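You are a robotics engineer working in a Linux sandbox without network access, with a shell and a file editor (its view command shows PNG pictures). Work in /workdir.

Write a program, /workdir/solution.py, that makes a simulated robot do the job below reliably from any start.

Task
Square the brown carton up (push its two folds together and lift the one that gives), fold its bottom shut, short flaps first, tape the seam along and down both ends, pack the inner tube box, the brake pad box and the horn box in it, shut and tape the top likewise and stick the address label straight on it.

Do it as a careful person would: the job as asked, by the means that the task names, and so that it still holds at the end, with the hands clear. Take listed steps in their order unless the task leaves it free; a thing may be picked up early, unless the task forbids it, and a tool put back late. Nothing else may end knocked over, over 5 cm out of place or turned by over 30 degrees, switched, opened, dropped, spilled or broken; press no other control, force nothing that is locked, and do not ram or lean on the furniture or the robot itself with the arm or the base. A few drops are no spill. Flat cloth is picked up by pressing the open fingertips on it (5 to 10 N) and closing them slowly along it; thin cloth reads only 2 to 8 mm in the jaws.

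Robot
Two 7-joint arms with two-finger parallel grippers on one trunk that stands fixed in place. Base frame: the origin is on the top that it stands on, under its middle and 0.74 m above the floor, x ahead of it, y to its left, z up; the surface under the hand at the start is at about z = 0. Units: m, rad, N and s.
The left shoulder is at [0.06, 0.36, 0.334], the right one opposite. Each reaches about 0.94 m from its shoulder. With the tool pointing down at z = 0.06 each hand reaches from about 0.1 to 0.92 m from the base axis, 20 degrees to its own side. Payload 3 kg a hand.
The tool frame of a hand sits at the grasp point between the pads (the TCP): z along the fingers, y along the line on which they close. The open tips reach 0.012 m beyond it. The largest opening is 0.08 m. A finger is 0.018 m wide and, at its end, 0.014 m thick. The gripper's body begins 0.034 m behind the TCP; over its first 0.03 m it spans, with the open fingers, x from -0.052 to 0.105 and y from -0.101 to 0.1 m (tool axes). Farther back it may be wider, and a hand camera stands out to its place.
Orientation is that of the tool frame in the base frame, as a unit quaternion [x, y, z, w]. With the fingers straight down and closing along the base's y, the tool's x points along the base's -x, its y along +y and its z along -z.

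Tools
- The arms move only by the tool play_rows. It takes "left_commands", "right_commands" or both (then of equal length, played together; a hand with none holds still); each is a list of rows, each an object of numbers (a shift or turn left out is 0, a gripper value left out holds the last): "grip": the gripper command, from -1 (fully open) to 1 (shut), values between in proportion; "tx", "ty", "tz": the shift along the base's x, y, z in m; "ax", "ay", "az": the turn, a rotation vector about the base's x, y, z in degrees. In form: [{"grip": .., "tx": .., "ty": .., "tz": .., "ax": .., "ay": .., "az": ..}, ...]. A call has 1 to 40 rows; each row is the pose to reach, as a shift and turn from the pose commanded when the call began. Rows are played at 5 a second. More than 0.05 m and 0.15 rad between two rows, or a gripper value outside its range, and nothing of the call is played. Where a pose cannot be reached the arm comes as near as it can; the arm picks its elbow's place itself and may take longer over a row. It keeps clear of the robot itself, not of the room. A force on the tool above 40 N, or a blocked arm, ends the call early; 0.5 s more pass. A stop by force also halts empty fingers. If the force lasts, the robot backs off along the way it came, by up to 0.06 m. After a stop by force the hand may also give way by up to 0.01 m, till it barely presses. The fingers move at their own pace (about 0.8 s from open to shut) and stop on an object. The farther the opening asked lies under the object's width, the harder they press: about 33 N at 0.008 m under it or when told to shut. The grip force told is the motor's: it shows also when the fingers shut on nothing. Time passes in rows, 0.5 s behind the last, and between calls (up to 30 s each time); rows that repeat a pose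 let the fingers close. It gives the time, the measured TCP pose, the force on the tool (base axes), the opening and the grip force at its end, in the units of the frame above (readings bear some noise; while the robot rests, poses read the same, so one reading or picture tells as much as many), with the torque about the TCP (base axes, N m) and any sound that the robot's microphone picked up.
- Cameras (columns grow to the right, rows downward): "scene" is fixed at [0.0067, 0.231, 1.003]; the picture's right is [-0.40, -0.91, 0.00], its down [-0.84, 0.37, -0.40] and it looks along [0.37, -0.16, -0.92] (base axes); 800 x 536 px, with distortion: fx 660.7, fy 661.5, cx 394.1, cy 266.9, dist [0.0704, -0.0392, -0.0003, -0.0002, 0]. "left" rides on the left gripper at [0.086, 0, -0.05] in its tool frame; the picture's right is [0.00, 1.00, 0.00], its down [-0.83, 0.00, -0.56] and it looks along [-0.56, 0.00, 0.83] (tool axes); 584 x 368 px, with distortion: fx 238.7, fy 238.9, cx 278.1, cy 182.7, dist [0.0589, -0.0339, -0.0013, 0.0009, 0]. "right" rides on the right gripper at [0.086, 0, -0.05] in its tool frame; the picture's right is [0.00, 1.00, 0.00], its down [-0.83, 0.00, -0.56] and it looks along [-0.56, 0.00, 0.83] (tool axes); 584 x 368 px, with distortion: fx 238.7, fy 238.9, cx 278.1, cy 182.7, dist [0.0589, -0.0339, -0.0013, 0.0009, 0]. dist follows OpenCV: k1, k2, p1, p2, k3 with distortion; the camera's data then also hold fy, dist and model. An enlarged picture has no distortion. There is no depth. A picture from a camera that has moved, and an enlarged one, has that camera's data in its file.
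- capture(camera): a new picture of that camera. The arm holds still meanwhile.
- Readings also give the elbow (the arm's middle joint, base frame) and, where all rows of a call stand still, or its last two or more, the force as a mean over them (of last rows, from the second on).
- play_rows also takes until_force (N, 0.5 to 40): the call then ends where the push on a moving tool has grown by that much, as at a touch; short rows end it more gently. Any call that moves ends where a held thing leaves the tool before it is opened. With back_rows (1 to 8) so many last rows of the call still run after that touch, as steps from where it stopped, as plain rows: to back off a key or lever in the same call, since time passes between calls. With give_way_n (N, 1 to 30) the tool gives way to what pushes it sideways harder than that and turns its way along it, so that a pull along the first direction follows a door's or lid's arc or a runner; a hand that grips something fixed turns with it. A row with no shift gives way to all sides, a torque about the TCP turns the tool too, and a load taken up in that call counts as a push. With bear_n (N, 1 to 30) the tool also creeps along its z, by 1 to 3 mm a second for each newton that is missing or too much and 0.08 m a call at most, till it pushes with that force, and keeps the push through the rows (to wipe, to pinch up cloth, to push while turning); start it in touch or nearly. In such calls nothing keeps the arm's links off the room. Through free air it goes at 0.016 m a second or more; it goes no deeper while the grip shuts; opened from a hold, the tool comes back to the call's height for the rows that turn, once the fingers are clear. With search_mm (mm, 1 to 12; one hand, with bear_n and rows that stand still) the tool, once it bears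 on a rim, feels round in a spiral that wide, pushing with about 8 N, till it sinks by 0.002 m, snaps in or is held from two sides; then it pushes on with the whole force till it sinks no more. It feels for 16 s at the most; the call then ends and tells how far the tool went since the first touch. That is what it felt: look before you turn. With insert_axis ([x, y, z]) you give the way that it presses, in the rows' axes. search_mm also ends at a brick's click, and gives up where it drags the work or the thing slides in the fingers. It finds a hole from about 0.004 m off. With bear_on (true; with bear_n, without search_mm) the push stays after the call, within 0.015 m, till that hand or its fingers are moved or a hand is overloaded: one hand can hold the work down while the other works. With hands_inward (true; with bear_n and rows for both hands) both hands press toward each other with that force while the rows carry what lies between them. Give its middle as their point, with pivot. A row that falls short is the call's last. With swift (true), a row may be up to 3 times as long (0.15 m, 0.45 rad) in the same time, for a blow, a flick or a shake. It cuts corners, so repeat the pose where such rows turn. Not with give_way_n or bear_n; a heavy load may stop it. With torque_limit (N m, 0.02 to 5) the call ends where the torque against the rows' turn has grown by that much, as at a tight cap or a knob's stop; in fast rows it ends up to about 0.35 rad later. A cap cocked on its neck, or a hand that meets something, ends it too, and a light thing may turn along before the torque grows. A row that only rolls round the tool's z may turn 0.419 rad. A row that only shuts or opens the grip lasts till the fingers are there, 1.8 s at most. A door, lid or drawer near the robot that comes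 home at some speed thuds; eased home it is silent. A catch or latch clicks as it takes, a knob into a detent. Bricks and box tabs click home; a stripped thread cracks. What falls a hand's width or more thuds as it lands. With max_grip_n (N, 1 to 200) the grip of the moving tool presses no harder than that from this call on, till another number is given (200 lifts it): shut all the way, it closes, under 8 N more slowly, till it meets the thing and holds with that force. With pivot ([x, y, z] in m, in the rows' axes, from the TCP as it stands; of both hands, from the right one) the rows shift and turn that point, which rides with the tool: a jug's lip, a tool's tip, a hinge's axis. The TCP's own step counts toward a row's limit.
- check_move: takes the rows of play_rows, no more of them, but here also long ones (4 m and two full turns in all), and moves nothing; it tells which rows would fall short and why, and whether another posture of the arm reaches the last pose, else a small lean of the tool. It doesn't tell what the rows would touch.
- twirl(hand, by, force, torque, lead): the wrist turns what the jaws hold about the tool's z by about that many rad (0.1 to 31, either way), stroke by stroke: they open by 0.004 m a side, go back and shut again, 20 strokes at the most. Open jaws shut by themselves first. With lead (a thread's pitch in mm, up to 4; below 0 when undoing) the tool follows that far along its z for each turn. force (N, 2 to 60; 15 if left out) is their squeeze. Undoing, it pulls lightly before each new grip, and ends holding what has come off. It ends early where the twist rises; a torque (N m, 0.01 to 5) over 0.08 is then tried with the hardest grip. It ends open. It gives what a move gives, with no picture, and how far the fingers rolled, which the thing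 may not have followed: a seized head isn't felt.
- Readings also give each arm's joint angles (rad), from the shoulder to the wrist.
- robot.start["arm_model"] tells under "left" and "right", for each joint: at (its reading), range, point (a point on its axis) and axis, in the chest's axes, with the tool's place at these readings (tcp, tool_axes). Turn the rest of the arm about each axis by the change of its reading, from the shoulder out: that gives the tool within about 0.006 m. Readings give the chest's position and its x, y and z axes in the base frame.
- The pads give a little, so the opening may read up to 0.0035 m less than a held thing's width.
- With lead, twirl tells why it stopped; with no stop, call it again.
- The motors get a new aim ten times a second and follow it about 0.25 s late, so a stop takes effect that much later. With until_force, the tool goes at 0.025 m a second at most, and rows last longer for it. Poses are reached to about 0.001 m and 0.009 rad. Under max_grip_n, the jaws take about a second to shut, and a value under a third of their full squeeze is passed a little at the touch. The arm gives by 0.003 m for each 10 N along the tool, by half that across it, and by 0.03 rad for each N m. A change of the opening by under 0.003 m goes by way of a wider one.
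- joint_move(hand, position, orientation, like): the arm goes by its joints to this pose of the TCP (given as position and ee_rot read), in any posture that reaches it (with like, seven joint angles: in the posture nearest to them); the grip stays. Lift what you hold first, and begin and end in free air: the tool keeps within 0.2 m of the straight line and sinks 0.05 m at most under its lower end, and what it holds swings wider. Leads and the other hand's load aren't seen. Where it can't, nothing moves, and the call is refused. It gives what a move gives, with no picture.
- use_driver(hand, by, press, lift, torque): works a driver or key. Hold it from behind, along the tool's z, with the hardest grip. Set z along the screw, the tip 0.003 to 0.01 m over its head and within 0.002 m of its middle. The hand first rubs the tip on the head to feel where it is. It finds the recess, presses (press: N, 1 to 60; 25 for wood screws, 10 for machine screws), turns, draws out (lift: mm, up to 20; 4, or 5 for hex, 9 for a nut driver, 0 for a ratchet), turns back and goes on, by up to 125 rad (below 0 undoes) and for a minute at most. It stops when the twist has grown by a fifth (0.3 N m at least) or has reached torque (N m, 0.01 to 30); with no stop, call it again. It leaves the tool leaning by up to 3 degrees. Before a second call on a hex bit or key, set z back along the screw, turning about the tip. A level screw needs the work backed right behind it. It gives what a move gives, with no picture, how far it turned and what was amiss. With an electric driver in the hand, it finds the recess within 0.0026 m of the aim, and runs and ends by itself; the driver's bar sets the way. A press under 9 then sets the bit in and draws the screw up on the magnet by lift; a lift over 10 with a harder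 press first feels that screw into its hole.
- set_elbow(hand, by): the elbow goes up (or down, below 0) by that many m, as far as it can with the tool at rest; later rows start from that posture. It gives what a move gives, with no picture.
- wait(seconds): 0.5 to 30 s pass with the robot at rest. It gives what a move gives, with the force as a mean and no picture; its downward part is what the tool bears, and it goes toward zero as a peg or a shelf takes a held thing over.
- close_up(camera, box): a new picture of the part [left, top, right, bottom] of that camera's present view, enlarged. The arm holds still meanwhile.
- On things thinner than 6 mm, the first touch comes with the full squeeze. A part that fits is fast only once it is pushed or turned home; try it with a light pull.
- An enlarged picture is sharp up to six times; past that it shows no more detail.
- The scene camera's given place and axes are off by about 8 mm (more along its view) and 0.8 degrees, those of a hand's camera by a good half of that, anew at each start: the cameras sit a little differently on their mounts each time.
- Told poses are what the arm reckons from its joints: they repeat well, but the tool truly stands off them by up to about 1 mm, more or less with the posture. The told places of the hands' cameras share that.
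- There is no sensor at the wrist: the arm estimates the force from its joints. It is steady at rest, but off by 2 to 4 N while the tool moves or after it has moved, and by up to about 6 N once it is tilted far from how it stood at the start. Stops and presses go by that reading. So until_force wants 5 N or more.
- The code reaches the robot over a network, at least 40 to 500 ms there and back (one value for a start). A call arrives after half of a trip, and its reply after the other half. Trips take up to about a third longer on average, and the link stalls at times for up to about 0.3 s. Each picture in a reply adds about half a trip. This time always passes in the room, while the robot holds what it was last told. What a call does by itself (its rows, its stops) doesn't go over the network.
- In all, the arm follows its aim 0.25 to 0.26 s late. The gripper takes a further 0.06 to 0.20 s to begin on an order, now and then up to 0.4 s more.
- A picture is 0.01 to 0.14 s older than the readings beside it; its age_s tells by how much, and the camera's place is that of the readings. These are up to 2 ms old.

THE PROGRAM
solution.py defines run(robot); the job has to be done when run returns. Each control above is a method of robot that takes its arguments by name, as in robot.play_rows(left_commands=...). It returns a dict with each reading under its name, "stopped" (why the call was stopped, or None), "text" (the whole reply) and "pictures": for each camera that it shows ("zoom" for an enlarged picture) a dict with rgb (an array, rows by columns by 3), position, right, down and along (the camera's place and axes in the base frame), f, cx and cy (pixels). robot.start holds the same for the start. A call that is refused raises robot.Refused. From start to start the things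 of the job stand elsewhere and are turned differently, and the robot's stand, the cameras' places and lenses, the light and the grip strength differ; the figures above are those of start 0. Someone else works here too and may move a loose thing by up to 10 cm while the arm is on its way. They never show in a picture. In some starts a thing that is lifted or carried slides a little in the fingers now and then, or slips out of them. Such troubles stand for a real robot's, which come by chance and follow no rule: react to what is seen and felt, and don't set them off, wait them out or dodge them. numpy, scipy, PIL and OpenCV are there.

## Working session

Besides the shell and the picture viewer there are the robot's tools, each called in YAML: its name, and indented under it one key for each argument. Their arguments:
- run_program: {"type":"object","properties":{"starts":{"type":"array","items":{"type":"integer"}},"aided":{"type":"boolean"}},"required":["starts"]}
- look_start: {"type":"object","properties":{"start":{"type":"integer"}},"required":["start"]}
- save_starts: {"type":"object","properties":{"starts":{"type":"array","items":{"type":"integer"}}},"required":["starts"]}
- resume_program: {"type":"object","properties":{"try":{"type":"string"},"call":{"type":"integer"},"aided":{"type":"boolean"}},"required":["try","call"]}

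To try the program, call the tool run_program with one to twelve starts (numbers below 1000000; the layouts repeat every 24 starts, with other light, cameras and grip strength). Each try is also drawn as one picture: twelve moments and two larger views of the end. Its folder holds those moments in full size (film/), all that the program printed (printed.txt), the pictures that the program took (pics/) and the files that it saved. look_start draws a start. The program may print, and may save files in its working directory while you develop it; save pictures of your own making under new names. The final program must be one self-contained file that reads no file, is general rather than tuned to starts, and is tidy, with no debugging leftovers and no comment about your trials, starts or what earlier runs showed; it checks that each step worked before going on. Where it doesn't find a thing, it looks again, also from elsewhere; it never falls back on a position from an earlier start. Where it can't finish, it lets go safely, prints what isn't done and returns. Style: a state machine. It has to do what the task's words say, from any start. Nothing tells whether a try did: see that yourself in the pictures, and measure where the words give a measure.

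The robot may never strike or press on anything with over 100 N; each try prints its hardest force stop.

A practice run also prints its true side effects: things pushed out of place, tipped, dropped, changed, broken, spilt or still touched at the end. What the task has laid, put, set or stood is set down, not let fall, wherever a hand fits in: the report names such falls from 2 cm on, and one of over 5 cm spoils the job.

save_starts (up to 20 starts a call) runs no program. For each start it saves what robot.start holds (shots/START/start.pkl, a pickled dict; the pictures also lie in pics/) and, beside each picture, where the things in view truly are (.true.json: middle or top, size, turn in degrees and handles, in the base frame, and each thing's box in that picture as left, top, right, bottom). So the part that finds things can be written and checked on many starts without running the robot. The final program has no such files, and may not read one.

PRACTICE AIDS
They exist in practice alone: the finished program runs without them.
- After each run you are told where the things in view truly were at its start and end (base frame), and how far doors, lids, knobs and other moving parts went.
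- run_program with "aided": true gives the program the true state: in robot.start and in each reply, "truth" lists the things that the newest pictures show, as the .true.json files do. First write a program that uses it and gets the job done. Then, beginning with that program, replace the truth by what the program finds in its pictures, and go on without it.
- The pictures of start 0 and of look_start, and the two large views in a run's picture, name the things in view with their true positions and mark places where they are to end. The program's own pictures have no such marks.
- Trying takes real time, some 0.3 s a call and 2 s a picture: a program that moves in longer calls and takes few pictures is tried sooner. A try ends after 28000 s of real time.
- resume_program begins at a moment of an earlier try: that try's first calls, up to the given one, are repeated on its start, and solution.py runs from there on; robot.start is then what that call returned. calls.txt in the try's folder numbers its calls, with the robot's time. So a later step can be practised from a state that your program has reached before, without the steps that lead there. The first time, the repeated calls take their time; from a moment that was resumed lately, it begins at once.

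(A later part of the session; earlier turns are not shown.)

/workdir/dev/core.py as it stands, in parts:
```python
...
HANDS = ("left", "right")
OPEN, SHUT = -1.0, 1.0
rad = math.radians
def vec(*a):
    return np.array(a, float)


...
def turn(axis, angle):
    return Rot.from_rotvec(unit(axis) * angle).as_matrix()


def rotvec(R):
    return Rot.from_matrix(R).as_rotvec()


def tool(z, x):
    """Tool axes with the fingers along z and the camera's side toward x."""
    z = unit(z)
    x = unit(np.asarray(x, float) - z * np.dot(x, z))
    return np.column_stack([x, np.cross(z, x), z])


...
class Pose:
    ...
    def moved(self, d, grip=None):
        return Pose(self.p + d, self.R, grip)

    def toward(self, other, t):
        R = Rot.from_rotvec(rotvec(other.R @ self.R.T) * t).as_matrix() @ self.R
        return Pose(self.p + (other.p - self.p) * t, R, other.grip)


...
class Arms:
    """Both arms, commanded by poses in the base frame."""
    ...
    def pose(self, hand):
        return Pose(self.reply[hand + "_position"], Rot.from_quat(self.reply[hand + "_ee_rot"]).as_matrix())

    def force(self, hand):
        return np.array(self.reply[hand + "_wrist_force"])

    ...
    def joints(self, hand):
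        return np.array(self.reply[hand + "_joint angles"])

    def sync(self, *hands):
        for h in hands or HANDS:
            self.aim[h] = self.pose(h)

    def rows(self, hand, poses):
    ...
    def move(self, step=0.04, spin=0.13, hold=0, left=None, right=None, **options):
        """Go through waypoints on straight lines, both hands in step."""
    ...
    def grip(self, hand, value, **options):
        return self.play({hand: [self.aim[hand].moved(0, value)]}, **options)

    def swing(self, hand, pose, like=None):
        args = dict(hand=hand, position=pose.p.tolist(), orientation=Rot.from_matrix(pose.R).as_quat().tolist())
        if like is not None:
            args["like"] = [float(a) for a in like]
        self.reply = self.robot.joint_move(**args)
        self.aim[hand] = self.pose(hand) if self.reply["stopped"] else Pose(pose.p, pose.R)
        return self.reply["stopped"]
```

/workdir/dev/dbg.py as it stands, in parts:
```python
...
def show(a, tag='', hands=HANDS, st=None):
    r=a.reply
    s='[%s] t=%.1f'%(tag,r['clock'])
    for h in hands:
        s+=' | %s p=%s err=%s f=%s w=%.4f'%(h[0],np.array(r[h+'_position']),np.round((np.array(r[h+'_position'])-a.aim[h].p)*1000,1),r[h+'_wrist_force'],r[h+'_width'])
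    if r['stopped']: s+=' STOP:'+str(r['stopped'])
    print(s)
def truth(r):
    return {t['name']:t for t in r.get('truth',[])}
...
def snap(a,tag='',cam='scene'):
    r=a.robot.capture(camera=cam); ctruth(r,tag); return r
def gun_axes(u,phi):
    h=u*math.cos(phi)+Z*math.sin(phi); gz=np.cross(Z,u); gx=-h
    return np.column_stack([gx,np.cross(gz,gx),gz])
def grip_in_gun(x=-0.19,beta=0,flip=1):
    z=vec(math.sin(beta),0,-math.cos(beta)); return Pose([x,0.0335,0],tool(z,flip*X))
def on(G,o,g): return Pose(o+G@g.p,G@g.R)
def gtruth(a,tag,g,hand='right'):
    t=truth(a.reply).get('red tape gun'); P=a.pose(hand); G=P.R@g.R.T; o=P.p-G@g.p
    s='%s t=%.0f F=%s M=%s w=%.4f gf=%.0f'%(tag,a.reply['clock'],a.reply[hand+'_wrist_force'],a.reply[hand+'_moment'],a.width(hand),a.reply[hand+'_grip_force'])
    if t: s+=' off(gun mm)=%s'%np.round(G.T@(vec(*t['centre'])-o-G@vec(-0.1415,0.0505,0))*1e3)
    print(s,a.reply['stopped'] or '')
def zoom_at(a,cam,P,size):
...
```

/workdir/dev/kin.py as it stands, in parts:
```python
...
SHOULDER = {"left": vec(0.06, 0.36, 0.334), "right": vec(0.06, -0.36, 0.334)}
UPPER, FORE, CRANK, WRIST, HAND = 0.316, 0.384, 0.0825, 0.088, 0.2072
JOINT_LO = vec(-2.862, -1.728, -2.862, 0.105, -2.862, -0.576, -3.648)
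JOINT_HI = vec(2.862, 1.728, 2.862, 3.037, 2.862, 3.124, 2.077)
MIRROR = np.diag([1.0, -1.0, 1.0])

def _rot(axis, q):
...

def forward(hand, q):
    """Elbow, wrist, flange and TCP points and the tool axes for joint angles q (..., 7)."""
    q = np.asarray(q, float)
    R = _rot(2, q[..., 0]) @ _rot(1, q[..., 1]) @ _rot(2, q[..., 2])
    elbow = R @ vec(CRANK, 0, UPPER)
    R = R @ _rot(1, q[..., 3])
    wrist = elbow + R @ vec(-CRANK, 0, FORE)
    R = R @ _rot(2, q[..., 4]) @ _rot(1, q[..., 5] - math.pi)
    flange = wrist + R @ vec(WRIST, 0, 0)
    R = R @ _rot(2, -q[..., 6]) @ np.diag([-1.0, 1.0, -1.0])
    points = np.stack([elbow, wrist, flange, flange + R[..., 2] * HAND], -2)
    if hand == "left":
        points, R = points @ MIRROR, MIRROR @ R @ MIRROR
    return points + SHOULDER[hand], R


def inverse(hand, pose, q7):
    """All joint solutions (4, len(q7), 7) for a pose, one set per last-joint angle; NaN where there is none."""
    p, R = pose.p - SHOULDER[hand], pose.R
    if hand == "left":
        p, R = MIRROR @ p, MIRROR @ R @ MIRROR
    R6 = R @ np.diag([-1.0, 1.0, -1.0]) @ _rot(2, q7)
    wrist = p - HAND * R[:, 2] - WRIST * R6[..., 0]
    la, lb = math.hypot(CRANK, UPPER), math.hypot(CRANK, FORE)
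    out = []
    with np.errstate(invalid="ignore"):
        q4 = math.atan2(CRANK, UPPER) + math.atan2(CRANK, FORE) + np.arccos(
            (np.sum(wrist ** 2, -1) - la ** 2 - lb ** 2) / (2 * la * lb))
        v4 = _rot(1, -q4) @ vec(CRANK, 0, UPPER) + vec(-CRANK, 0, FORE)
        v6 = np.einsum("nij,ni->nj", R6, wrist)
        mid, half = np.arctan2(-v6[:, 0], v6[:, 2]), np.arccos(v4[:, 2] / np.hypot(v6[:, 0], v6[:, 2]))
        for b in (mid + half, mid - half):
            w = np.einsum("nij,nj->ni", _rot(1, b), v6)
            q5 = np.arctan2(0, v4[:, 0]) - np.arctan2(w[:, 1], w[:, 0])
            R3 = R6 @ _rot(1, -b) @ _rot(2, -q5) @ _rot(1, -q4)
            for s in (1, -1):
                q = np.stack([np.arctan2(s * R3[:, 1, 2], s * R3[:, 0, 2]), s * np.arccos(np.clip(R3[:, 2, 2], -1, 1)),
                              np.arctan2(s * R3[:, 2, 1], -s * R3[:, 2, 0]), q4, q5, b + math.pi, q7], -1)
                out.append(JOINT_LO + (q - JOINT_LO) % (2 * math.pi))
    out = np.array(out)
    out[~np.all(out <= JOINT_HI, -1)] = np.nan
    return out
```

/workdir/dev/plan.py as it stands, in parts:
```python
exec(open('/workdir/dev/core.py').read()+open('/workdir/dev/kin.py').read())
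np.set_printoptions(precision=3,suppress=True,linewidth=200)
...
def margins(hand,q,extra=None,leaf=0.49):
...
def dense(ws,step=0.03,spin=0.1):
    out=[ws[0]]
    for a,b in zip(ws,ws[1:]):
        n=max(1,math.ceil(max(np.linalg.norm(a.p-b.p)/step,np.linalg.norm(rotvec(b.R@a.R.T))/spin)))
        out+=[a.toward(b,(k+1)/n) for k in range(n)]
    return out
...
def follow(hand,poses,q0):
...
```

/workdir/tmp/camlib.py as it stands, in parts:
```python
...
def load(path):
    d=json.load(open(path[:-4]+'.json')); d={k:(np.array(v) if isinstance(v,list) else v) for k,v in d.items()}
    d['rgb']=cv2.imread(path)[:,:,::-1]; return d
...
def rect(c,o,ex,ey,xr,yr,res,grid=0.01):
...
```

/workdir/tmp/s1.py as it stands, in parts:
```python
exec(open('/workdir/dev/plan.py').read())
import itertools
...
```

run_program:
  starts: [23]
  aided: true

```text
start 23: the program ran to its end; ended at 38 s after 20 calls; force stops 0; side effects: none; picture: runs/011_start23/film.png
truly, at the start (base frame, m): brown carton middle [0.24, 0.208, 0.002], turned -79.0 degrees; inner tube box middle [0.432, 0.603, 0.025], turned -115.0 degrees; brown carton inside top [0.196, 0.199, 0.084], turned -79.0 degrees; brake pad box middle [0.185, 0.534, 0.015], turned -157.0 degrees; horn box middle [0.372, 0.449, 0.023], turned -98.0 degrees; address label middle [0.482, 0.434, 0.075], turned -89.0 degrees; carton leaflet middle [0.601, 0.129, 0.133], turned -92.0 degrees; brown carton back top flap middle [0.361, 0.069, 0.011], turned to 0.0 degrees (shut 90.0, open 0.0); label feeder middle [0.508, 0.435, 0.038], turned -89.0 degrees; brown carton back wall middle [0.271, 0.051, 0.011], turned to 178.0 degrees (shut 90.0, open 0.0); brown carton front top flap middle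 [0.33, 0.226, 0.002], turned to 0.0 degrees (shut 90.0, open 0.0); red tape gun middle [0.279, -0.175, 0.029], turned -13.0 degrees; brown carton left top flap middle [0.319, 0.26, 0.008], turned to 0.0 degrees (shut 90.0, open 0.0)
truly, at the end (base frame, m): brown carton middle [0.24, 0.208, 0.002], turned -79.0 degrees; inner tube box middle [0.432, 0.603, 0.025], turned -115.0 degrees; brown carton inside top [0.196, 0.199, 0.084], turned -79.0 degrees; brake pad box middle [0.185, 0.534, 0.015], turned -157.0 degrees; horn box middle [0.372, 0.449, 0.023], turned -98.0 degrees; address label middle [0.482, 0.434, 0.075], turned -89.0 degrees; brown carton left top flap middle [0.319, 0.26, 0.008], turned to 0.0 degrees (shut 90.0, open 0.0); brown carton left wall middle [0.233, 0.243, 0.008], turned to 2.0 degrees (shut 90.0, open 0.0); brown carton front top flap middle [0.33, 0.226, 0.002], turned to 0.0 degrees (shut 90.0, open 0.0); brown carton left bottom flap middle [0.147, 0.226, 0.008], turned to 0.0 degrees (shut 90.0, open 0.0); brown carton front bottom flap middle [0.15, 0.19, 0.002], turned to 0.0 degrees (shut 90.0, open 0.0); brown carton back top flap middle [0.361, 0.069, 0.011], turned to 0.0 degrees (shut 90.0, open 0.0); brown carton back wall middle [0.271, 0.051, 0.011], turned to 178.0 degrees (shut 90.0, open 0.0); label feeder middle [0.508, 0.435, 0.038], turned -89.0 degrees; brown carton right top flap middle [0.364, 0.034, 0.005], turned to -0.0 degrees (shut 90.0, open 0.0); brown carton right wall middle [0.278, 0.017, 0.005], turned to 2.0 degrees (shut 90.0, open 0.0)
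truly, parts that move: brown carton back top flap turns from 90 (shut) to 0 (open) degrees: 0 at the start, 0 to 0 on the way, 0 at the end; brown carton back wall turns from 90 (shut) to 0 (open) degrees: 178 at the start, 178 to 178 on the way, 178 at the end; brown carton front top flap turns from 90 (shut) to 0 (open) degrees: 0 at the start, 0 to 0 on the way, 0 at the end; brown carton left top flap turns from 90 (shut) to 0 (open) degrees: 0 at the start, 0 to 0 on the way, 0 at the end; brown carton right bottom flap turns from 90 (shut) to 0 (open) degrees: -0 at the start, -0 to -0 on the way, -0 at the end; brown carton back bottom flap turns from 90 (shut) to 0 (open) degrees: 0 at the start, 0 to 0 on the way, 0 at the end; brown carton front bottom flap turns from 90 (shut) to 0 (open) degrees: 0 at the start, 0 to 0 on the way, 0 at the end; brown carton left bottom flap turns from 90 (shut) to 0 (open) degrees: 0 at the start, 0 to 0 on the way, 0 at the end
EXTRA ['right hand out of reach, approached as far as the arm can: row 14 (row 14: joint 2, 4 at its end (1 is at the shoulder); short by 0.02 m and 0.0 rad)']
[at] t=4.7 | r p=[ 0.241 -0.182  0.164] err=[ 13.3  -1.1 135.4] f=[1.3, 1.5, -0.4] w=0.0801
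shut t=6 F=[1.0, 1.1, -0.5] M=[0.06, 0.31, -0.12] w=0.0000 gf=28 off(gun mm)=[ -13.   -2. -135.] 
lift t=8 F=[-1.2, -0.8, -1.0] M=[0.1, -0.05, -0.04] w=0.0000 gf=28 off(gun mm)=[ -12.   -1. -166.] 
lift t=10 F=[-0.8, 0.1, -0.8] M=[0.1, -0.1, -0.17] w=0.0000 gf=28 off(gun mm)=[ -61.  -12. -236.] 
up t=16 F=[2.9, 0.5, -2.7] M=[0.14, 0.26, 0.15] w=0.0000 gf=28 off(gun mm)=[ 324. -208.   -5.] 
[-1.541 -0.401  1.944  1.92   0.899  2.627  0.253]
 C[0.24, 0.208, 0.002] yaw-79.0 tilt0 sz[0.23, 0.101, 0.004] ltf=0 bw=178 rBf=0 bBf=0 btf=0 ftf=0
EXTRA ["left hand out of reach, approached as far as the arm can: row 9 (row 9: the arm would meet the robot's body; short by 0.031 m and 0.0 rad)"]
EXTRA ["left hand out of reach, approached as far as the arm can: row 2 (row 2: the arm would meet the robot's body; short by 0.007 m and 0.0 rad)"]
[hold] t=19.8 | l p=[0.297 0.28  0.192] err=[ 67.5   9.8 180.3] f=[-0.2, 0.4, 1.2] w=0.0000
z0.040 t=23 F=[2.6, -0.2, -2.3] M=[0.11, 0.51, 0.09] w=0.0000 gf=28 
z0.026 t=24 F=[3.5, 0.8, -0.1] M=[0.08, -0.03, 0.18] w=0.0000 gf=28 
z0.024 t=25 F=[2.8, 0.7, -0.7] M=[0.07, 0.05, 0.26] w=0.0000 gf=28 
z0.022 t=27 F=[3.8, 1.3, -0.6] M=[-0.06, 0.09, 0.27] w=0.0000 gf=28 
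z0.020 t=28 F=[2.0, 1.0, -1.4] M=[0.06, 0.19, 0.4] w=0.0000 gf=28 
z0.018 t=29 F=[4.4, 1.2, -1.0] M=[0.22, 0.15, 0.28] w=0.0000 gf=28 
y0.070 t=31 F=[2.2, 2.4, -0.5] M=[0.08, 0.19, 0.24] w=0.0000 gf=28 
y0.050 t=33 F=[1.8, 2.6, -1.5] M=[0.17, 0.25, 0.39] w=0.0000 gf=28 
y0.020 t=35 F=[2.6, 2.2, -2.4] M=[0.12, 0.16, 0.42] w=0.0000 gf=28 
y-0.020 t=38 F=[1.9, 0.9, -1.7] M=[0.1, 0.16, 0.26] w=0.0000 gf=28
```

```bash
cd /workdir; cat > dev/e6.py <<'E'
import pickle
def run(robot):
    a=Arms(robot); rng=np.random.default_rng(1); log=[]
    a.move(left=Pose([0.35,0.6,0.45],a.aim['left'].R))
    for k in range(70):
        h='right'
        p=rng.uniform([0.15,-0.6,0.13],[0.44,0.15,0.45])
        R=Rot.from_rotvec(rng.normal(0,0.5,3)*[1,1,2]).as_matrix()@tool(-Z,-X)
        if (p-0.25*R[:,2])[2]<0.25 or p[2]-0.11*np.hypot(R[2,0],R[2,1])<0.1: continue
        if (p-0.25*R[:,2])[0]>0.55: continue
        q0=a.joints(h); s=a.pose(h); a.sync()
        goal=Pose(p,R)
        n=math.ceil(max(np.linalg.norm(p-s.p)/0.04,np.linalg.norm(rotvec(R@s.R.T))/0.13))
        path=[s.toward(goal,(i+1)/n) for i in range(n)]
        a.reply=robot.play_rows(right_commands=a.rows(h,path))
        e=a.pose(h)
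        log.append(dict(q0=q0,q1=a.joints(h),path=[(x.p,x.R) for x in [s]+path],end=(e.p,e.R),keys={k:v for k,v in a.reply.items() if isinstance(v,str) and k!='text'},t=a.reply['clock']))
        if k%10==0:
            a.reply=robot.wait(seconds=3); print(np.abs(a.joints(h)-log[-1]['q1']).max())
    pickle.dump(log,open('log.pkl','wb'))
E
cat dev/core.py dev/dbg.py dev/e6.py > solution.py
```

```text
(no output)
```

run_program:
  starts: [22]
  aided: true

```text
start 22: the program ran to its end; ended at 176 s after 64 calls; force stops 0; side effects: none; picture: runs/012_start22/film.png
truly, at the start (base frame, m): brown carton middle [0.22, 0.058, 0.002], turned -85.0 degrees; inner tube box middle [0.179, 0.248, 0.025], turned 149.0 degrees; brown carton inside top [0.175, 0.053, 0.084], turned -85.0 degrees; brake pad box middle [0.304, 0.375, 0.015], turned 116.0 degrees; horn box middle [0.348, 0.226, 0.023], turned 169.0 degrees; address label middle [0.499, 0.255, 0.075], turned -103.0 degrees; red tape gun middle [0.334, -0.393, 0.029], turned -23.0 degrees; carton leaflet middle [0.641, -0.062, 0.133], turned -90.0 degrees; label feeder middle [0.524, 0.249, 0.038], turned -103.0 degrees; brown carton back top flap middle [0.325, -0.093, 0.011], turned to 0.0 degrees (shut 90.0, open 0.0)
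truly, at the end (base frame, m): brown carton middle [0.22, 0.058, 0.002], turned -85.0 degrees; inner tube box middle [0.179, 0.248, 0.025], turned 149.0 degrees; brown carton inside top [0.175, 0.053, 0.084], turned -85.0 degrees; brake pad box middle [0.304, 0.375, 0.015], turned 116.0 degrees; horn box middle [0.348, 0.226, 0.023], turned 169.0 degrees; address label middle [0.499, 0.255, 0.075], turned -103.0 degrees; brown carton back wall middle [0.234, -0.102, 0.011], turned to 178.0 degrees (shut 90.0, open 0.0); brown carton back bottom flap middle [0.143, -0.11, 0.011], turned to 0.0 degrees (shut 90.0, open 0.0); brown carton back top flap middle [0.325, -0.093, 0.011], turned to 0.0 degrees (shut 90.0, open 0.0); brown carton front bottom flap middle [0.129, 0.049, 0.002], turned to 0.0 degrees (shut 90.0, open 0.0); brown carton left wall middle [0.216, 0.093, 0.008], turned to 2.0 degrees (shut 90.0, open 0.0); brown carton front top flap middle [0.311, 0.066, 0.002], turned to 0.0 degrees (shut 90.0, open 0.0); brown carton left bottom flap middle [0.129, 0.085, 0.008], turned to 0.0 degrees (shut 90.0, open 0.0); brown carton left top flap middle [0.304, 0.101, 0.008], turned to 0.0 degrees (shut 90.0, open 0.0); red tape gun middle [0.334, -0.393, 0.029], turned -23.0 degrees
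truly, parts that move: brown carton back top flap turns from 90 (shut) to 0 (open) degrees: 0 at the start, 0 to 0 on the way, 0 at the end; brown carton back wall turns from 90 (shut) to 0 (open) degrees: 178 at the start, 178 to 178 on the way, 178 at the end; brown carton back bottom flap turns from 90 (shut) to 0 (open) degrees: 0 at the start, 0 to 0 on the way, 0 at the end; brown carton left wall turns from 90 (shut) to 0 (open) degrees: 2 at the start, 2 to 2 on the way, 2 at the end; brown carton front top flap turns from 90 (shut) to 0 (open) degrees: 0 at the start, 0 to 0 on the way, 0 at the end; brown carton left top flap turns from 90 (shut) to 0 (open) degrees: 0 at the start, 0 to 0 on the way, 0 at the end; brown carton front bottom flap turns from 90 (shut) to 0 (open) degrees: 0 at the start, 0 to 0 on the way, 0 at the end; brown carton left bottom flap turns from 90 (shut) to 0 (open) degrees: 0 at the start, 0 to 0 on the way, 0 at the end
0.0020000000000000018
0.0020000000000000018
0.002000000000000224
0.006999999999999895
0.0030000000000001137
```

```bash
cd /workdir; ls runs/012_start22; cat > tmp/s2.py <<'E'
exec(open('/workdir/dev/plan.py').read())
import pickle
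L=pickle.load(open('runs/012_start22/log.pkl','rb'))
for l in L:
    P=[Pose(*x) for x in l['path']]
    path,ok=follow('right',dense(P[:1]+P[-1:],0.01,0.03),l['q0'])
    msg=' '.join(l['keys'].values())
    m=margins('right',l['q1'])
    print(len(P),ok,'%.2f'%(np.abs(path[-1]-l['q1']).max() if len(path) else -1), np.round(l['q1'],2), 'self %.3f pole %.3f'%(m['self'],m['pole']), msg[msg.find(':'):][:60])
E
python3 tmp/s2.py
```

```text
calls.txt
film
film.png
log.pkl
pics
printed.txt
solution.py
7 True 0.04 [ 0.17 -0.63 -0.03  2.73  0.14  1.07 -0.48] self 0.062 pole 0.246 
10 True 0.06 [ 0.49 -0.46  0.67  2.82  0.82  0.53  0.77] self 0.076 pole 0.071 
13 True 0.03 [ 0.43 -1.03 -0.17  2.75 -0.38  2.   -0.71] self 0.047 pole 0.267 
12 True 0.07 [ 0.44 -0.05  0.29  2.17 -0.1   1.24  0.55] self 0.076 pole 0.201 
12 True 0.05 [ 0.65 -1.03 -0.25  2.95  0.83  1.46 -0.41] self 0.064 pole 0.198 
13 True 0.02 [ 0.18 -0.58  0.93  2.53  0.58  1.03  1.23] self 0.086 pole 0.017 
7 True 0.03 [-0.11 -0.07  0.76  1.96  0.08  1.78  1.14] self 0.083 pole 0.194 
10 True 0.47 [ 0.72 -0.56  0.72  2.38 -0.29  1.2   1.79] self 0.063 pole -0.062 
8 True 0.01 [ 0.78 -0.58  0.35  2.49  0.13  1.76  1.49] self 0.074 pole 0.044 
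8 True 0.03 [ 0.67 -0.17  0.01  2.01  0.53  1.63  0.94] self 0.078 pole 0.221 
14 True 0.01 [-0.52 -0.85  1.52  2.74  0.2   0.4   2.07] self 0.057 pole 0.015 
17 True 0.06 [ 0.48 -0.19  0.77  2.63  0.44  0.82  0.44] self 0.078 pole 0.037 
12 True 0.01 [ 0.24 -1.15 -0.22  2.93  0.07  1.1  -0.77] self 0.056 pole 0.282 
20 True 0.36 [-0.37 -0.92  1.44  2.52  0.7   0.82  2.08] self 0.057 pole -0.019 
20 False 0.09 [-0.07 -1.42  1.35  3.03  1.38  1.09  0.64] self 0.037 pole 0.040 : joint 4 at its end (1 is at the shoulder); short by 0.017 
11 False 0.29 [-0.12 -1.72  1.44  3.03  1.51  1.38  0.59] self 0.036 pole 0.036 : joint 2, 4 at its end (1 is at the shoulder); short by 0.0
11 False 0.05 [-0.13 -1.72  1.42  3.03  1.49  1.38  0.57] self 0.037 pole 0.037 : joint 2, 4 at its end (1 is at the shoulder); short by 0.0
7 True 0.65 [-0.48 -1.29  1.2   2.53  0.88  1.39  0.88] self 0.077 pole -0.011 : the arm would meet the robot's body; short by 0.039 m and 
13 True 1.09 [-0.79 -1.46  0.69  3.03  1.04  1.59 -0.31] self 0.019 pole 0.018 : the arm would meet the robot's body; short by 0.031 m and 
8 True 0.60 [-0.79 -1.46  0.69  3.03  1.03  1.59 -0.3 ] self 0.019 pole 0.018 : the arm would meet the robot's body; short by 0.018 m and 
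18 True 0.08 [-0.36 -1.67  0.23  3.    0.24  1.36 -1.99] self 0.049 pole 0.162 
17 True 0.04 [-1.35 -0.98  0.95  2.09  0.53  2.11 -0.39] self 0.065 pole 0.059 
7 True 0.03 [-1.02 -0.81  0.83  2.36  0.24  2.42 -0.83] self 0.052 pole 0.047 
9 True 0.24 [-0.3  -1.48  1.1   2.82  1.15  1.62 -0.18] self 0.073 pole 0.017 
12 True 1.85 [ 0.51  0.61  0.88  1.72 -0.64  1.68  0.22] self 0.083 pole 0.165 
26 True 0.37 [-1.    0.3  -0.01  2.24  0.96  1.75 -0.1 ] self 0.076 pole 0.299 
23 True 0.41 [-0.22 -0.61  0.89  2.75  0.84  0.75 -1.23] self 0.059 pole 0.130 
11 True 0.07 [-0.06 -0.89  0.29  2.86  1.51  1.14 -0.97] self 0.056 pole 0.211 
17 True 0.01 [-0.56 -0.98  1.52  2.7   0.97  1.16  1.25] self 0.086 pole -0.002 
17 True 0.10 [-0.34 -0.56  1.7   2.44  0.76  0.67  0.03] self 0.082 pole -0.042 
23 False 0.76 [-0.35 -0.95  1.24  2.11  0.73  1.3   2.07] self 0.057 pole -0.044 : the arm would meet the robot's body; short by 0.008 m and 
20 False 0.18 [-0.63 -1.72  1.13  3.04  1.38  1.46  0.77] self 0.042 pole 0.014 : joint 2, 4 at its end (1 is at the shoulder); short by 0.0
14 True 1.09 [-0.64 -1.72  1.12  3.03  1.37  1.47  0.76] self 0.043 pole 0.014 : the arm would meet the robot's body; short by 0.014 m and 
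11 False 0.01 [-0.64 -1.72  1.12  3.03  1.37  1.47  0.75] self 0.043 pole 0.014 : the arm would meet the robot's body; short by 0.029 m and 
13 False 0.00 [-0.64 -1.72  1.12  3.03  1.37  1.47  0.75] self 0.043 pole 0.014 : joint 2, 4 at its end (1 is at the shoulder); short by 0.0
10 False 0.00 [-0.64 -1.72  1.12  3.03  1.37  1.47  0.75] self 0.043 pole 0.014 : joint 2, 4 at its end (1 is at the shoulder); short by 0.0
8 True 0.80 [-0.64 -1.72  1.12  3.03  1.37  1.47  0.75] self 0.043 pole 0.014 : the arm would meet the robot's body; short by 0.017 m and 
12 False 0.01 [-0.64 -1.71  1.11  3.03  1.37  1.47  0.75] self 0.044 pole 0.014 : joint 2, 4 at its end (1 is at the shoulder); short by 0.0
10 True 0.22 [-0.14 -1.35  0.63  2.88  1.03  1.88  0.54] self 0.028 pole 0.104 
8 True 0.01 [-0.74 -0.91  1.03  2.38  1.    1.46  0.55] self 0.076 pole 0.035 
13 True 0.01 [-0.57 -0.51  0.76  2.17  0.79  1.6  -0.78] self 0.056 pole 0.121 
12 True 0.01 [-0.93 -0.68  0.51  2.75  0.21  1.98 -0.36] self 0.032 pole 0.098 
15 True 0.67 [-0.59 -0.82  1.61  2.09  0.45  1.06  0.66] self 0.076 pole -0.041 
9 True 0.04 [-0.37 -0.44  0.91  2.67  0.78  1.24  0.29] self 0.081 pole 0.137 
12 True 0.07 [-1.35 -0.43  0.95  2.97  0.4   0.45  0.61] self 0.067 pole 0.174 
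9 False 0.29 [-1.44 -1.53  1.55  3.03  1.49  1.36 -0.01] self 0.035 pole 0.020 : joint 4 at its end (1 is at the shoulder); short by 0.021 
8 False 0.15 [-1.44 -1.65  1.58  3.03  1.53  1.47 -0.02] self 0.035 pole 0.020 : joint 4 at its end (1 is at the shoulder); short by 0.032 
17 False 0.05 [-1.43 -1.72  1.6   3.03  1.56  1.54 -0.02] self 0.035 pole 0.020 : joint 2, 4 at its end (1 is at the shoulder); short by 0.0
9 True 0.27 [-1.34 -1.45  1.65  2.63  0.48  1.42  0.58] self 0.076 pole 0.003 
15 True 0.04 [-1.03 -0.89  0.55  2.56  0.28  1.7  -0.81] self 0.056 pole 0.049 
12 False 0.24 [-1.46 -1.57  0.51  3.03  0.92  1.75 -1.93] self 0.002 pole -0.024 : the arm would meet the robot's body; short by 0.011 m and 
7 True 0.12 [-1.31 -1.6   1.17  2.9   1.04  1.36 -1.12] self 0.057 pole -0.019 
18 True 0.08 [-1.19 -0.91  1.05  2.75  0.49  1.24 -2.83] self 0.091 pole 0.033 
17 True 0.68 [-0.48 -1.12  1.19  2.47  0.24  0.83 -0.06] self 0.078 pole -0.001 
12 True 0.01 [-0.03 -1.03  0.53  2.75  0.34  1.93 -0.44] self 0.042 pole 0.125 
9 True 0.26 [-0.15 -1.02  1.2   2.51  0.84  1.25  0.68] self 0.076 pole -0.037 
12 True 0.01 [-0.17 -0.92  1.01  2.95 -0.02  1.11 -0.52] self 0.061 pole 0.101 
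12 False 0.05 [ 0.01 -1.73  0.99  3.03  1.12  1.65 -0.83] self 0.016 pole 0.059 : joint 2, 4 at its end (1 is at the shoulder); short by 0.0
```

```bash
cd /workdir; python3 - <<'E'
import sys; sys.path.insert(0,'tmp')
from camlib import *; from mont import *
ims=[]
for s in (10,11,23):
    ims.append(rect(load(f'shots/{s}/pics/000_scene.png'),[0,0,0],[1,0,0],[0,0,1],(-0.2,0.15),(-0.05,0.8),0.0015,0.05))
ims.append(rect(load(f'shots/20/pics/000_scene.png'),[0,0,0],[1,0,0],[0,0,1],(-0.2,0.15),(-0.05,0.8),0.0015,0.05))
ims.append(rect(load(f'shots/4/pics/000_scene.png'),[0.637,-0.403,0],[1,0,0],[0,0,1],(-0.15,0.15),(-0.05,0.8),0.0015,0.05))
cv2.imwrite('tmp/m.png',np.hstack(ims))
E
```

```text
(no output)
```

View /workdir/tmp/m.png

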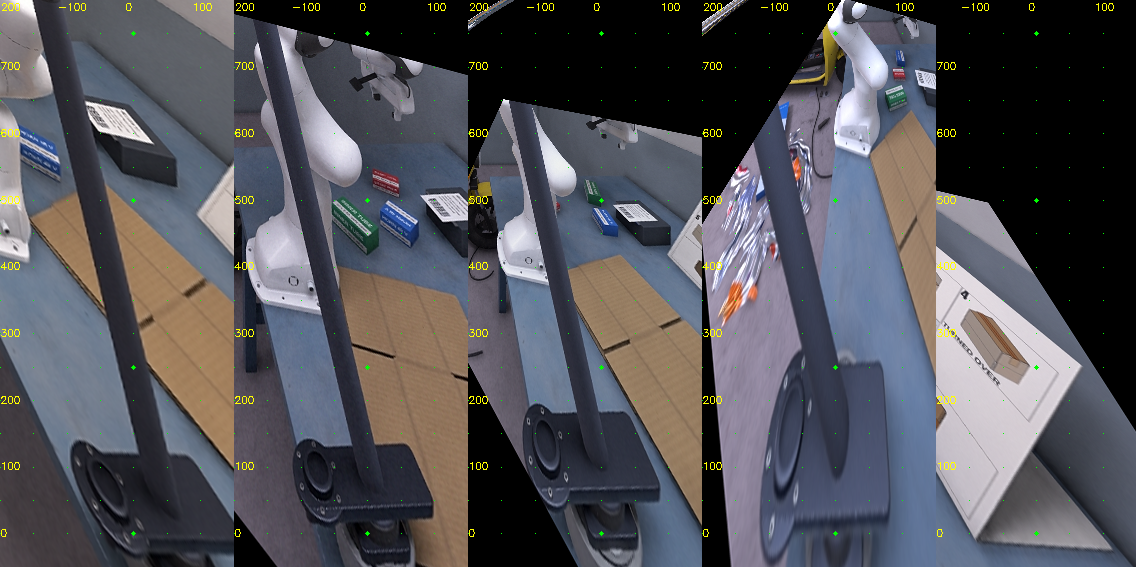

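```bash
cd /workdir
python3 - <<'E'
s=open('dev/kin.py').read()
i=s.index('def forward'); j=s.index('def inverse')
new='''def links(q):
    """Origin and axes of the right arm's seven links and of its tool, from the shoulder, for q (..., 7)."""
    o = np.zeros(q.shape[:-1] + (3,))
    R1 = _rot(2, q[..., 0])
    R2 = R1 @ _rot(1, q[..., 1])
    R3 = R2 @ _rot(2, q[..., 2])
    elbow = R3 @ vec(CRANK, 0, UPPER)
    R4 = R3 @ _rot(1, q[..., 3])
    wrist = elbow + R4 @ vec(-CRANK, 0, FORE)
    R5 = R4 @ _rot(2, q[..., 4])
    R6 = R5 @ _rot(1, q[..., 5] - math.pi)
    flange = wrist + R6 @ vec(WRIST, 0, 0)
    R7 = R6 @ _rot(2, -q[..., 6]) @ FLIP
    return [(o, R1), (o, R2), (o, R3), (elbow, R4), (wrist, R5), (wrist, R6), (flange + R7[..., 2] * HAND, R7)]


def as_right(hand, pose):
    """A tool pose from the shoulder; the left arm's is mirrored so that one model serves both."""
    p, R = pose.p - SHOULDER[hand], pose.R
    return (MIRROR @ p, MIRROR @ R @ MIRROR) if hand == "left" else (p, R)


def forward(hand, q):
    p, R = links(np.asarray(q, float))[-1]
    if hand == "left":
        p, R = MIRROR @ p, MIRROR @ R @ MIRROR
    return Pose(p + SHOULDER[hand], R)


def follow(hand, q, poses):
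    """The joints (len(poses), n, 7) along a tool path from n start postures, moving the joints least."""
    out = []
    for pose in poses:
        p, R = as_right(hand, pose)
        for _ in range(3):
            L = links(q)
            tcp, axes = L[-1]
            spin = np.stack([M[..., k] for (_, M), k in zip(L, (2, 1, 2, 1, 2, 1, 2))], -2)
            arms = tcp[:, None] - np.stack([o for o, _ in L], -2)
            J = np.concatenate([np.cross(spin, arms), spin], -1)
            error = np.concatenate([p - tcp, 0.5 * np.cross(axes, R[None], axis=1).sum(-1)], -1)
            step = np.linalg.solve(J.swapaxes(1, 2) @ J + 1e-5 * np.eye(6), error[..., None])
            q = q + np.clip((J @ step)[..., 0], -0.4, 0.4)
        lost = np.linalg.norm(links(q)[-1][0] - p, axis=-1) > 0.002
        q = np.where(lost[:, None], JOINT_HI + 1, q)
        out.append(q)
    return np.array(out)


'''
s=s[:i]+new+s[j:]
s=s.replace('MIRROR = np.diag([1.0, -1.0, 1.0])','MIRROR, FLIP = np.diag([1.0, -1.0, 1.0]), np.diag([-1.0, 1.0, -1.0])')
s=s.replace('''    p, R = pose.p - SHOULDER[hand], pose.R
    if hand == "left":
        p, R = MIRROR @ p, MIRROR @ R @ MIRROR
    R6 = R @ np.diag([-1.0, 1.0, -1.0]) @ _rot(2, q7)''','''    p, R = as_right(hand, pose)
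    q7 = np.arange(JOINT_LO[6], JOINT_HI[6], spacing)
    R6 = R @ FLIP @ _rot(2, q7)''')
s=s.replace('def inverse(hand, pose, q7):\n    """All joint solutions (4, len(q7), 7) for a pose, one set per last-joint angle; NaN where there is none."""','def postures(hand, pose, spacing=0.04):\n    """The joint solutions (n, 7) for a tool pose, sampled along the last joint."""')
s=s.replace('''    out = np.array(out)
    out[~np.all(out <= JOINT_HI, -1)] = np.nan
    return out''','''    out = np.concatenate(out)
    return out[np.all(out <= JOINT_HI, -1)]''')
s+='''

# Balls (x, y, z, radius) that cover the links; keyed by the link's number, 6 is the hand.
BALLS = {
    0: [(0, 0, -0.28, 0.1), (0, 0, -0.19, 0.07), (0, 0, -0.11, 0.07), (0, 0.06, 0, 0.07), (0, -0.06, 0, 0.07)],
    2: [(0, 0, 0.09, 0.07), (0, 0, 0.16, 0.062), (0, 0, 0.22, 0.062), (0.04, 0, 0.28, 0.07),
        (CRANK, 0.055, UPPER, 0.06), (CRANK, -0.055, UPPER, 0.06)],
    3: [(-0.05, 0, 0.04, 0.068), (-CRANK, 0, 0.11, 0.06), (-CRANK, 0, 0.17, 0.058)],
    4: [(0, 0.05, -0.16, 0.04), (0, 0.075, -0.11, 0.038), (0, 0.08, -0.06, 0.04), (0, 0.07, 0, 0.055)],
    5: [(0, 0, 0, 0.052), (0.045, 0, 0, 0.05), (WRIST, 0, 0.04, 0.047), (WRIST, 0, -0.02, 0.047),
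        (WRIST, 0, -0.07, 0.047)],
    6: [(0, y, z, 0.025) for y in (-0.082, -0.04, 0, 0.04, 0.082) for z in (-0.055, -0.09)]
    + [(0.092, 0, -0.067, 0.025), (0.055, 0, -0.085, 0.012), (-0.04, 0, -0.064, 0.024),
       (-0.06, 0.06, -0.125, 0.022), (-0.06, -0.06, -0.125, 0.022)],
}
FINGER_BALLS = [(0, y, 0, 0.014) for y in (-0.047, 0, 0.047)]
POLE = np.array([(0.018 - 0.2 * z, 0, z, 0.022) for z in np.arange(0.09, 1.0, 0.035)]
                + [(x, 0, 0.06, 0.045) for x in (-0.05, 0, 0.05)])


def balls(hand, q, load=()):
    """Centres (..., n, 3), radii and link numbers of an arm's balls; those of a load count as link 7."""
    L, centres, radii, owner = links(q), [], [], []
    for k, group in list(BALLS.items()) + ([(7, load)] if len(load) else []):
        b = np.array(group, float)
        if hand == "left" and k >= 4:
            b[:, 1] *= -1
        o, R = L[min(k, 6)]
        centres.append(o[..., None, :] + b[:, :3] @ R.swapaxes(-1, -2))
        radii.append(b[:, 3])
        owner.append(np.full(len(b), k))
    centres = np.concatenate(centres, -2)
    if hand == "left":
        centres = centres @ MIRROR
    return centres + SHOULDER[hand], np.concatenate(radii), np.concatenate(owner)


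def ball_gap(a, ra, b, rb):
    square = (a * a).sum(-1)[..., None] + (b * b).sum(-1)[..., None, :] - 2 * a @ b.swapaxes(-1, -2)
    return (np.sqrt(np.maximum(square, 0)) - ra[:, None] - rb).min((-1, -2))


class Block:
    """A box in the room: its middle, its axes and its size."""

    def __init__(self, p, R, size):
        self.p, self.R, self.size = np.array(p, float), np.array(R, float), np.array(size, float)

    def at(self, *local):
        return self.p + self.R @ vec(*local)

    def distance(self, points):
        d = np.abs((points - self.p) @ self.R) - self.size / 2
        return np.linalg.norm(np.maximum(d, 0), axis=-1) + np.minimum(d.max(-1), 0)


def clearances(hand, q, blocks, others=None, load=()):
    """How much room (m) postures q (..., 7) leave, by kind; a joint's distance to its stop counts at 0.2 m/rad."""
    c, r, k = balls(hand, q, load)

    def pair(one, two):
        return ball_gap(c[..., one, :], r[one], c[..., two, :], r[two])

    moving, arm = k > 0, (k > 0) & (k < 6)
    room = {"joints": 0.2 * np.minimum(q - JOINT_LO, JOINT_HI - q).min(-1),
            "self": np.minimum(np.minimum(pair(k >= 4, k == 0), pair(k >= 6, (k == 2) | (k == 3))) - 0.01,
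                               pair(k >= 6, k == 4) + 0.015),
            "pole": ball_gap(c[..., moving, :], r[moving], POLE[:, :3], POLE[:, 3]),
            "table": (c[..., arm, 2] - r[arm]).min(-1) - 0.02,
            "wall": (0.74 - c[..., 0] - r).min(-1)}
    for name, block in blocks.items():
        room[name] = (block.distance(c[..., moving, :]) - r[moving]).min(-1)
    if others is not None:
        room["other arm"] = ball_gap(c[..., moving, :], r[moving], *others) - 0.01
    return room


def least(room):
    return np.min(list(room.values()), 0)


def dense(ways, step=0.04, spin=0.13):
    out = [ways[0]]
    for a, b in zip(ways, ways[1:]):
        n = max(1, math.ceil(max(np.linalg.norm(a.p - b.p) / step, np.linalg.norm(rotvec(b.R @ a.R.T)) / spin)))
        out += [a.toward(b, (i + 1) / n) for i in range(n)]
    return out


def rate_starts(hand, ways, blocks, others=None, load=()):
    """The start postures for a tool path, each with the least room that it leaves along the way."""
    q = postures(hand, ways[0])
    q = q[least(clearances(hand, q, blocks, others, load)) > -0.03]
    if not len(q):
        return q, np.zeros(0)
    return q, least(clearances(hand, follow(hand, q, dense(ways)), blocks, others, load)).min(0)
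'''
open('dev/kin.py','w').write(s)
E
cat > dev/nav.py <<'E'


class Trouble(Exception):
    """A step did not work."""


def other(hand):
    return HANDS[hand == "left"]


class Mover(Arms):
    """Arms that know the room: they choose postures and swing between them without touching anything."""

    def __init__(self, robot):
        super().__init__(robot)
        self.blocks = {}
        self.load = {h: [] for h in HANDS}
        self.random = np.random.default_rng(0)

    def others(self, hand):
        h = other(hand)
        return balls(h, self.joints(h), self.load[h] + FINGER_BALLS)[:2]

    def free_room(self, hand, q):
        """The room that postures leave in free air, fingers and load included."""
        load = self.load[hand] + FINGER_BALLS
        c, r, _ = balls(hand, q, load)
        room = clearances(hand, q, self.blocks, self.others(hand), load)
        room["joints"] = room["joints"] + 0.02
        return np.minimum(least(room), (c[..., 5:, 2] - r[5:]).min(-1))

    def rate(self, hand, ways, touching=(), alone=False):
        blocks = {n: b for n, b in self.blocks.items() if n not in touching}
        return rate_starts(hand, ways, blocks, None if alone else self.others(hand), self.load[hand])

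    def choose(self, hand, options, touching=(), alone=False, enough=0.04):
        """The best of several tool paths with its start posture and its room."""
        best = (-np.inf, None, None, -1.0)
        for ways in options:
            q, room = self.rate(hand, ways, touching, alone)
            if len(q):
                merit = np.minimum(room, enough) + 0.1 * np.minimum(room, 0.1) - 0.004 * np.linalg.norm(q - self.joints(hand), axis=1)
                i = merit.argmax()
                if merit[i] > best[0]:
                    best = (merit[i], ways, q[i], room[i])
        return best[1:]

    def line_room(self, hand, a, b):
        """The least room on straight joint paths from a to b (both (..., 7))."""
        t = np.linspace(0, 1, 25).reshape((-1,) + (1,) * max(np.ndim(a), np.ndim(b)))
        q = a + (b - a) * t
        tcp = links(q)[-1][0]
        stray = np.linalg.norm(tcp - tcp[0] - (tcp[-1] - tcp[0]) * t, axis=-1).max(0) > 0.19
        sinks = tcp[..., 2].min(0) < np.minimum(tcp[0, ..., 2], tcp[-1, ..., 2]) - 0.045
        return np.where(stray | sinks, -1.0, self.free_room(hand, q).min(0))

    def route(self, hand, goal):
        """Postures to swing through, the goal last."""
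        start = self.joints(hand)
        need = min(0.025, self.free_room(hand, np.array([start, goal])).min() - 0.004)
        if self.line_room(hand, start, goal) >= need:
            return [goal]
        sides = [[[start]], [[goal]]]
        for spread in (0.3, 0.5, 0.7, 0.9, 0.5, 0.9):
            t = self.random.uniform(0.1, 0.9, (400, 1))
            vias = np.clip(start + (goal - start) * t + self.random.normal(0, spread, (400, 7)), JOINT_LO + 0.1, JOINT_HI - 0.1)
            vias = vias[self.free_room(hand, vias) > 0.04][:60]
            reached = [{}, {}]
            for side, chains in zip(reached, sides):
                ends = np.array([c[-1] for c in chains])
                for pick in (np.zeros(len(vias), int), np.linalg.norm(vias[:, None] - ends, axis=-1).argmin(1)):
                    for i in np.flatnonzero(self.line_room(hand, ends[pick], vias) >= need):
                        side.setdefault(i, chains[pick[i]] + [vias[i]])
            found = [reached[0][i] + reached[1][i][-2::-1] for i in reached[0] if i in reached[1]]
            if found:
                return min(found, key=lambda c: np.linalg.norm(np.diff(c, axis=0), axis=1).sum())[1:]
            for side, chains in zip(reached, sides):
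                chains += side.values()
        raise Trouble("no free way for the %s arm" % hand)

    def travel(self, hand, pose, goal):
        """Swing through free air to a pose, in the posture goal."""
        for _ in range(3):
            try:
                chain = self.route(hand, goal)
                for q in chain:
                    if self.swing(hand, pose if q is chain[-1] else forward(hand, q), q):
                        raise Trouble("the %s arm met something" % hand)
                return
            except self.robot.Refused as why:
                print("REFUSED", why)
                self.sync(hand)
                self.move(**{hand: self.aim[hand].moved(0.03 * Z)})
        raise Trouble("the %s arm cannot get there" % hand)

    def approach(self, hand, options, touching=(), alone=False, need=0.0):
        """Go to the start of the best of these tool paths, in a posture that can follow it; gives that path."""
        ways, q, room = self.choose(hand, options, touching, alone)
        print('approach', hand, 'room %.3f' % room, q)
        if room < need:
            raise Trouble("out of the %s arm's reach" % hand)
        self.travel(hand, ways[0], q)
        return ways
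E
cat >> dev/dbg.py <<'E'
def blocks_from_truth(a):
    for n,t in truth(a.reply).items():
        if 'size' not in t or 'centre' not in t or n.startswith('brown') or n.startswith('address'): continue
        R=turn(Z,rad(t['yaw'])); c=vec(*t['centre'])
        if n=='carton leaflet':
            a.blocks['leaflet']=Block(vec(c[0],c[1],0)+R@vec(0,0.03,0.102),R@turn(X,rad(58.7)),[0.43,0.31,0.1])
        else: a.blocks[{'red tape gun':'gun','label feeder':'feeder'}.get(n,n)]=Block(c,R,t['size'])
GUN_BALLS=[(0,0,0,0.03),(-0.04,0.025,0,0.035),(-0.103,0.06,0,0.06)]+[(x,0.0335,0,0.022) for x in (-0.22,-0.25,-0.28)]
def gun_load(g):
    return [tuple(g.R.T@(vec(*b[:3])-g.p))+(b[3],) for b in GUN_BALLS]
E
cat > build.sh <<'E'
#!/bin/bash
cd /workdir; cat dev/core.py dev/kin.py dev/nav.py dev/dbg.py "$@" > solution.py; python3 -m py_compile solution.py
E
chmod +x build.sh
cat > dev/e5.py <<'E'
def run(robot):
    a=Mover(robot); blocks_from_truth(a)
    t=truth(a.reply)['red tape gun']
    G=turn(Z,rad(t['yaw'])); o=vec(*t['centre'])+G@vec(0.1415,-0.0505,0)
    g=grip_in_gun(-0.19,0,-1)
    P=on(G,o,g); u=-Y
    Q=on(gun_axes(u,rad(80)),vec(0.27,-0.05,0.1),g)
    w=a.approach('right',[[P.moved(0.08*Z),P,P.moved(0.1*Z+0.05*X)]],touching=['gun'])
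    a.move(right=P); show(a,'at',['right'])
    a.grip('right',SHUT); gtruth(a,'shut',g)
    a.move(right=P.moved(0.03*Z),step=0.01,hold=3); gtruth(a,'lift',g)
    a.move(right=P.moved(0.1*Z+0.05*X),step=0.02,hold=3); gtruth(a,'lift',g)
    del a.blocks['gun']; a.load['right']=gun_load(g)
    a.approach('right',[[on(gun_axes(u,rad(f)),vec(0.28,y,z),g) for f,y,z in ((80,0.08,0.1),(80,0.08,0.02),(80,-0.02,0.02),(130,-0.02,0.02))]])
    gtruth(a,'up',g); print(a.joints('right'))
    snap(a); gtruth(a,'up',g)
    a.grip('left',SHUT)
    w=a.approach('left',[[Pose([0.28,0.29,z],tool(-Z,x)) for z in (0.1,0.015)] for x in (X,-X,Y,-Y)])
    a.move(left=w[0].moved(-0.07*Z))
    a.move(left=w[1].moved(-0.005*Z),step=0.005,until_force=15); show(a,'hold',['left'])
    for z in (0.04,0.026,0.024,0.022,0.020,0.018):
        a.move(right=on(gun_axes(u,rad(80)),vec(0.28,0.08,z),g),step=0.02,hold=3); gtruth(a,'z%.3f'%z,g)
        if a.force('right')[2]>8+(-0): break
    zoom_at(a,'scene',[0.28,0.05,0.04],0.25)
    for y in (0.07,0.05,0.02,-0.02):
        a.move(right=on(gun_axes(u,rad(80)),vec(0.28,y,z),g),step=0.005,hold=3); gtruth(a,'y%.3f'%y,g)
    zoom_at(a,'scene',[0.28,0.03,0.04],0.25)
E
./build.sh dev/e5.py; python3 - <<'E'
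exec(open('/workdir/solution.py').read())
import pickle,time
L=pickle.load(open('runs/012_start22/log.pkl','rb'))
for l in L[:6]:
    t=time.time(); q=follow('right',l['q0'][None],[Pose(*x) for x in l['path']]); print(np.abs(q[-1,0]-l['q1']).max(),time.time()-t)
E
```

```text
0.00820072792442128 0.006167173385620117
0.012593590440922786 0.007326364517211914
0.006094259799614643 0.01041555404663086
0.011226683937873405 0.013515472412109375
0.02200049102397339 0.013398170471191406
0.00874995584667515 0.009221553802490234
```

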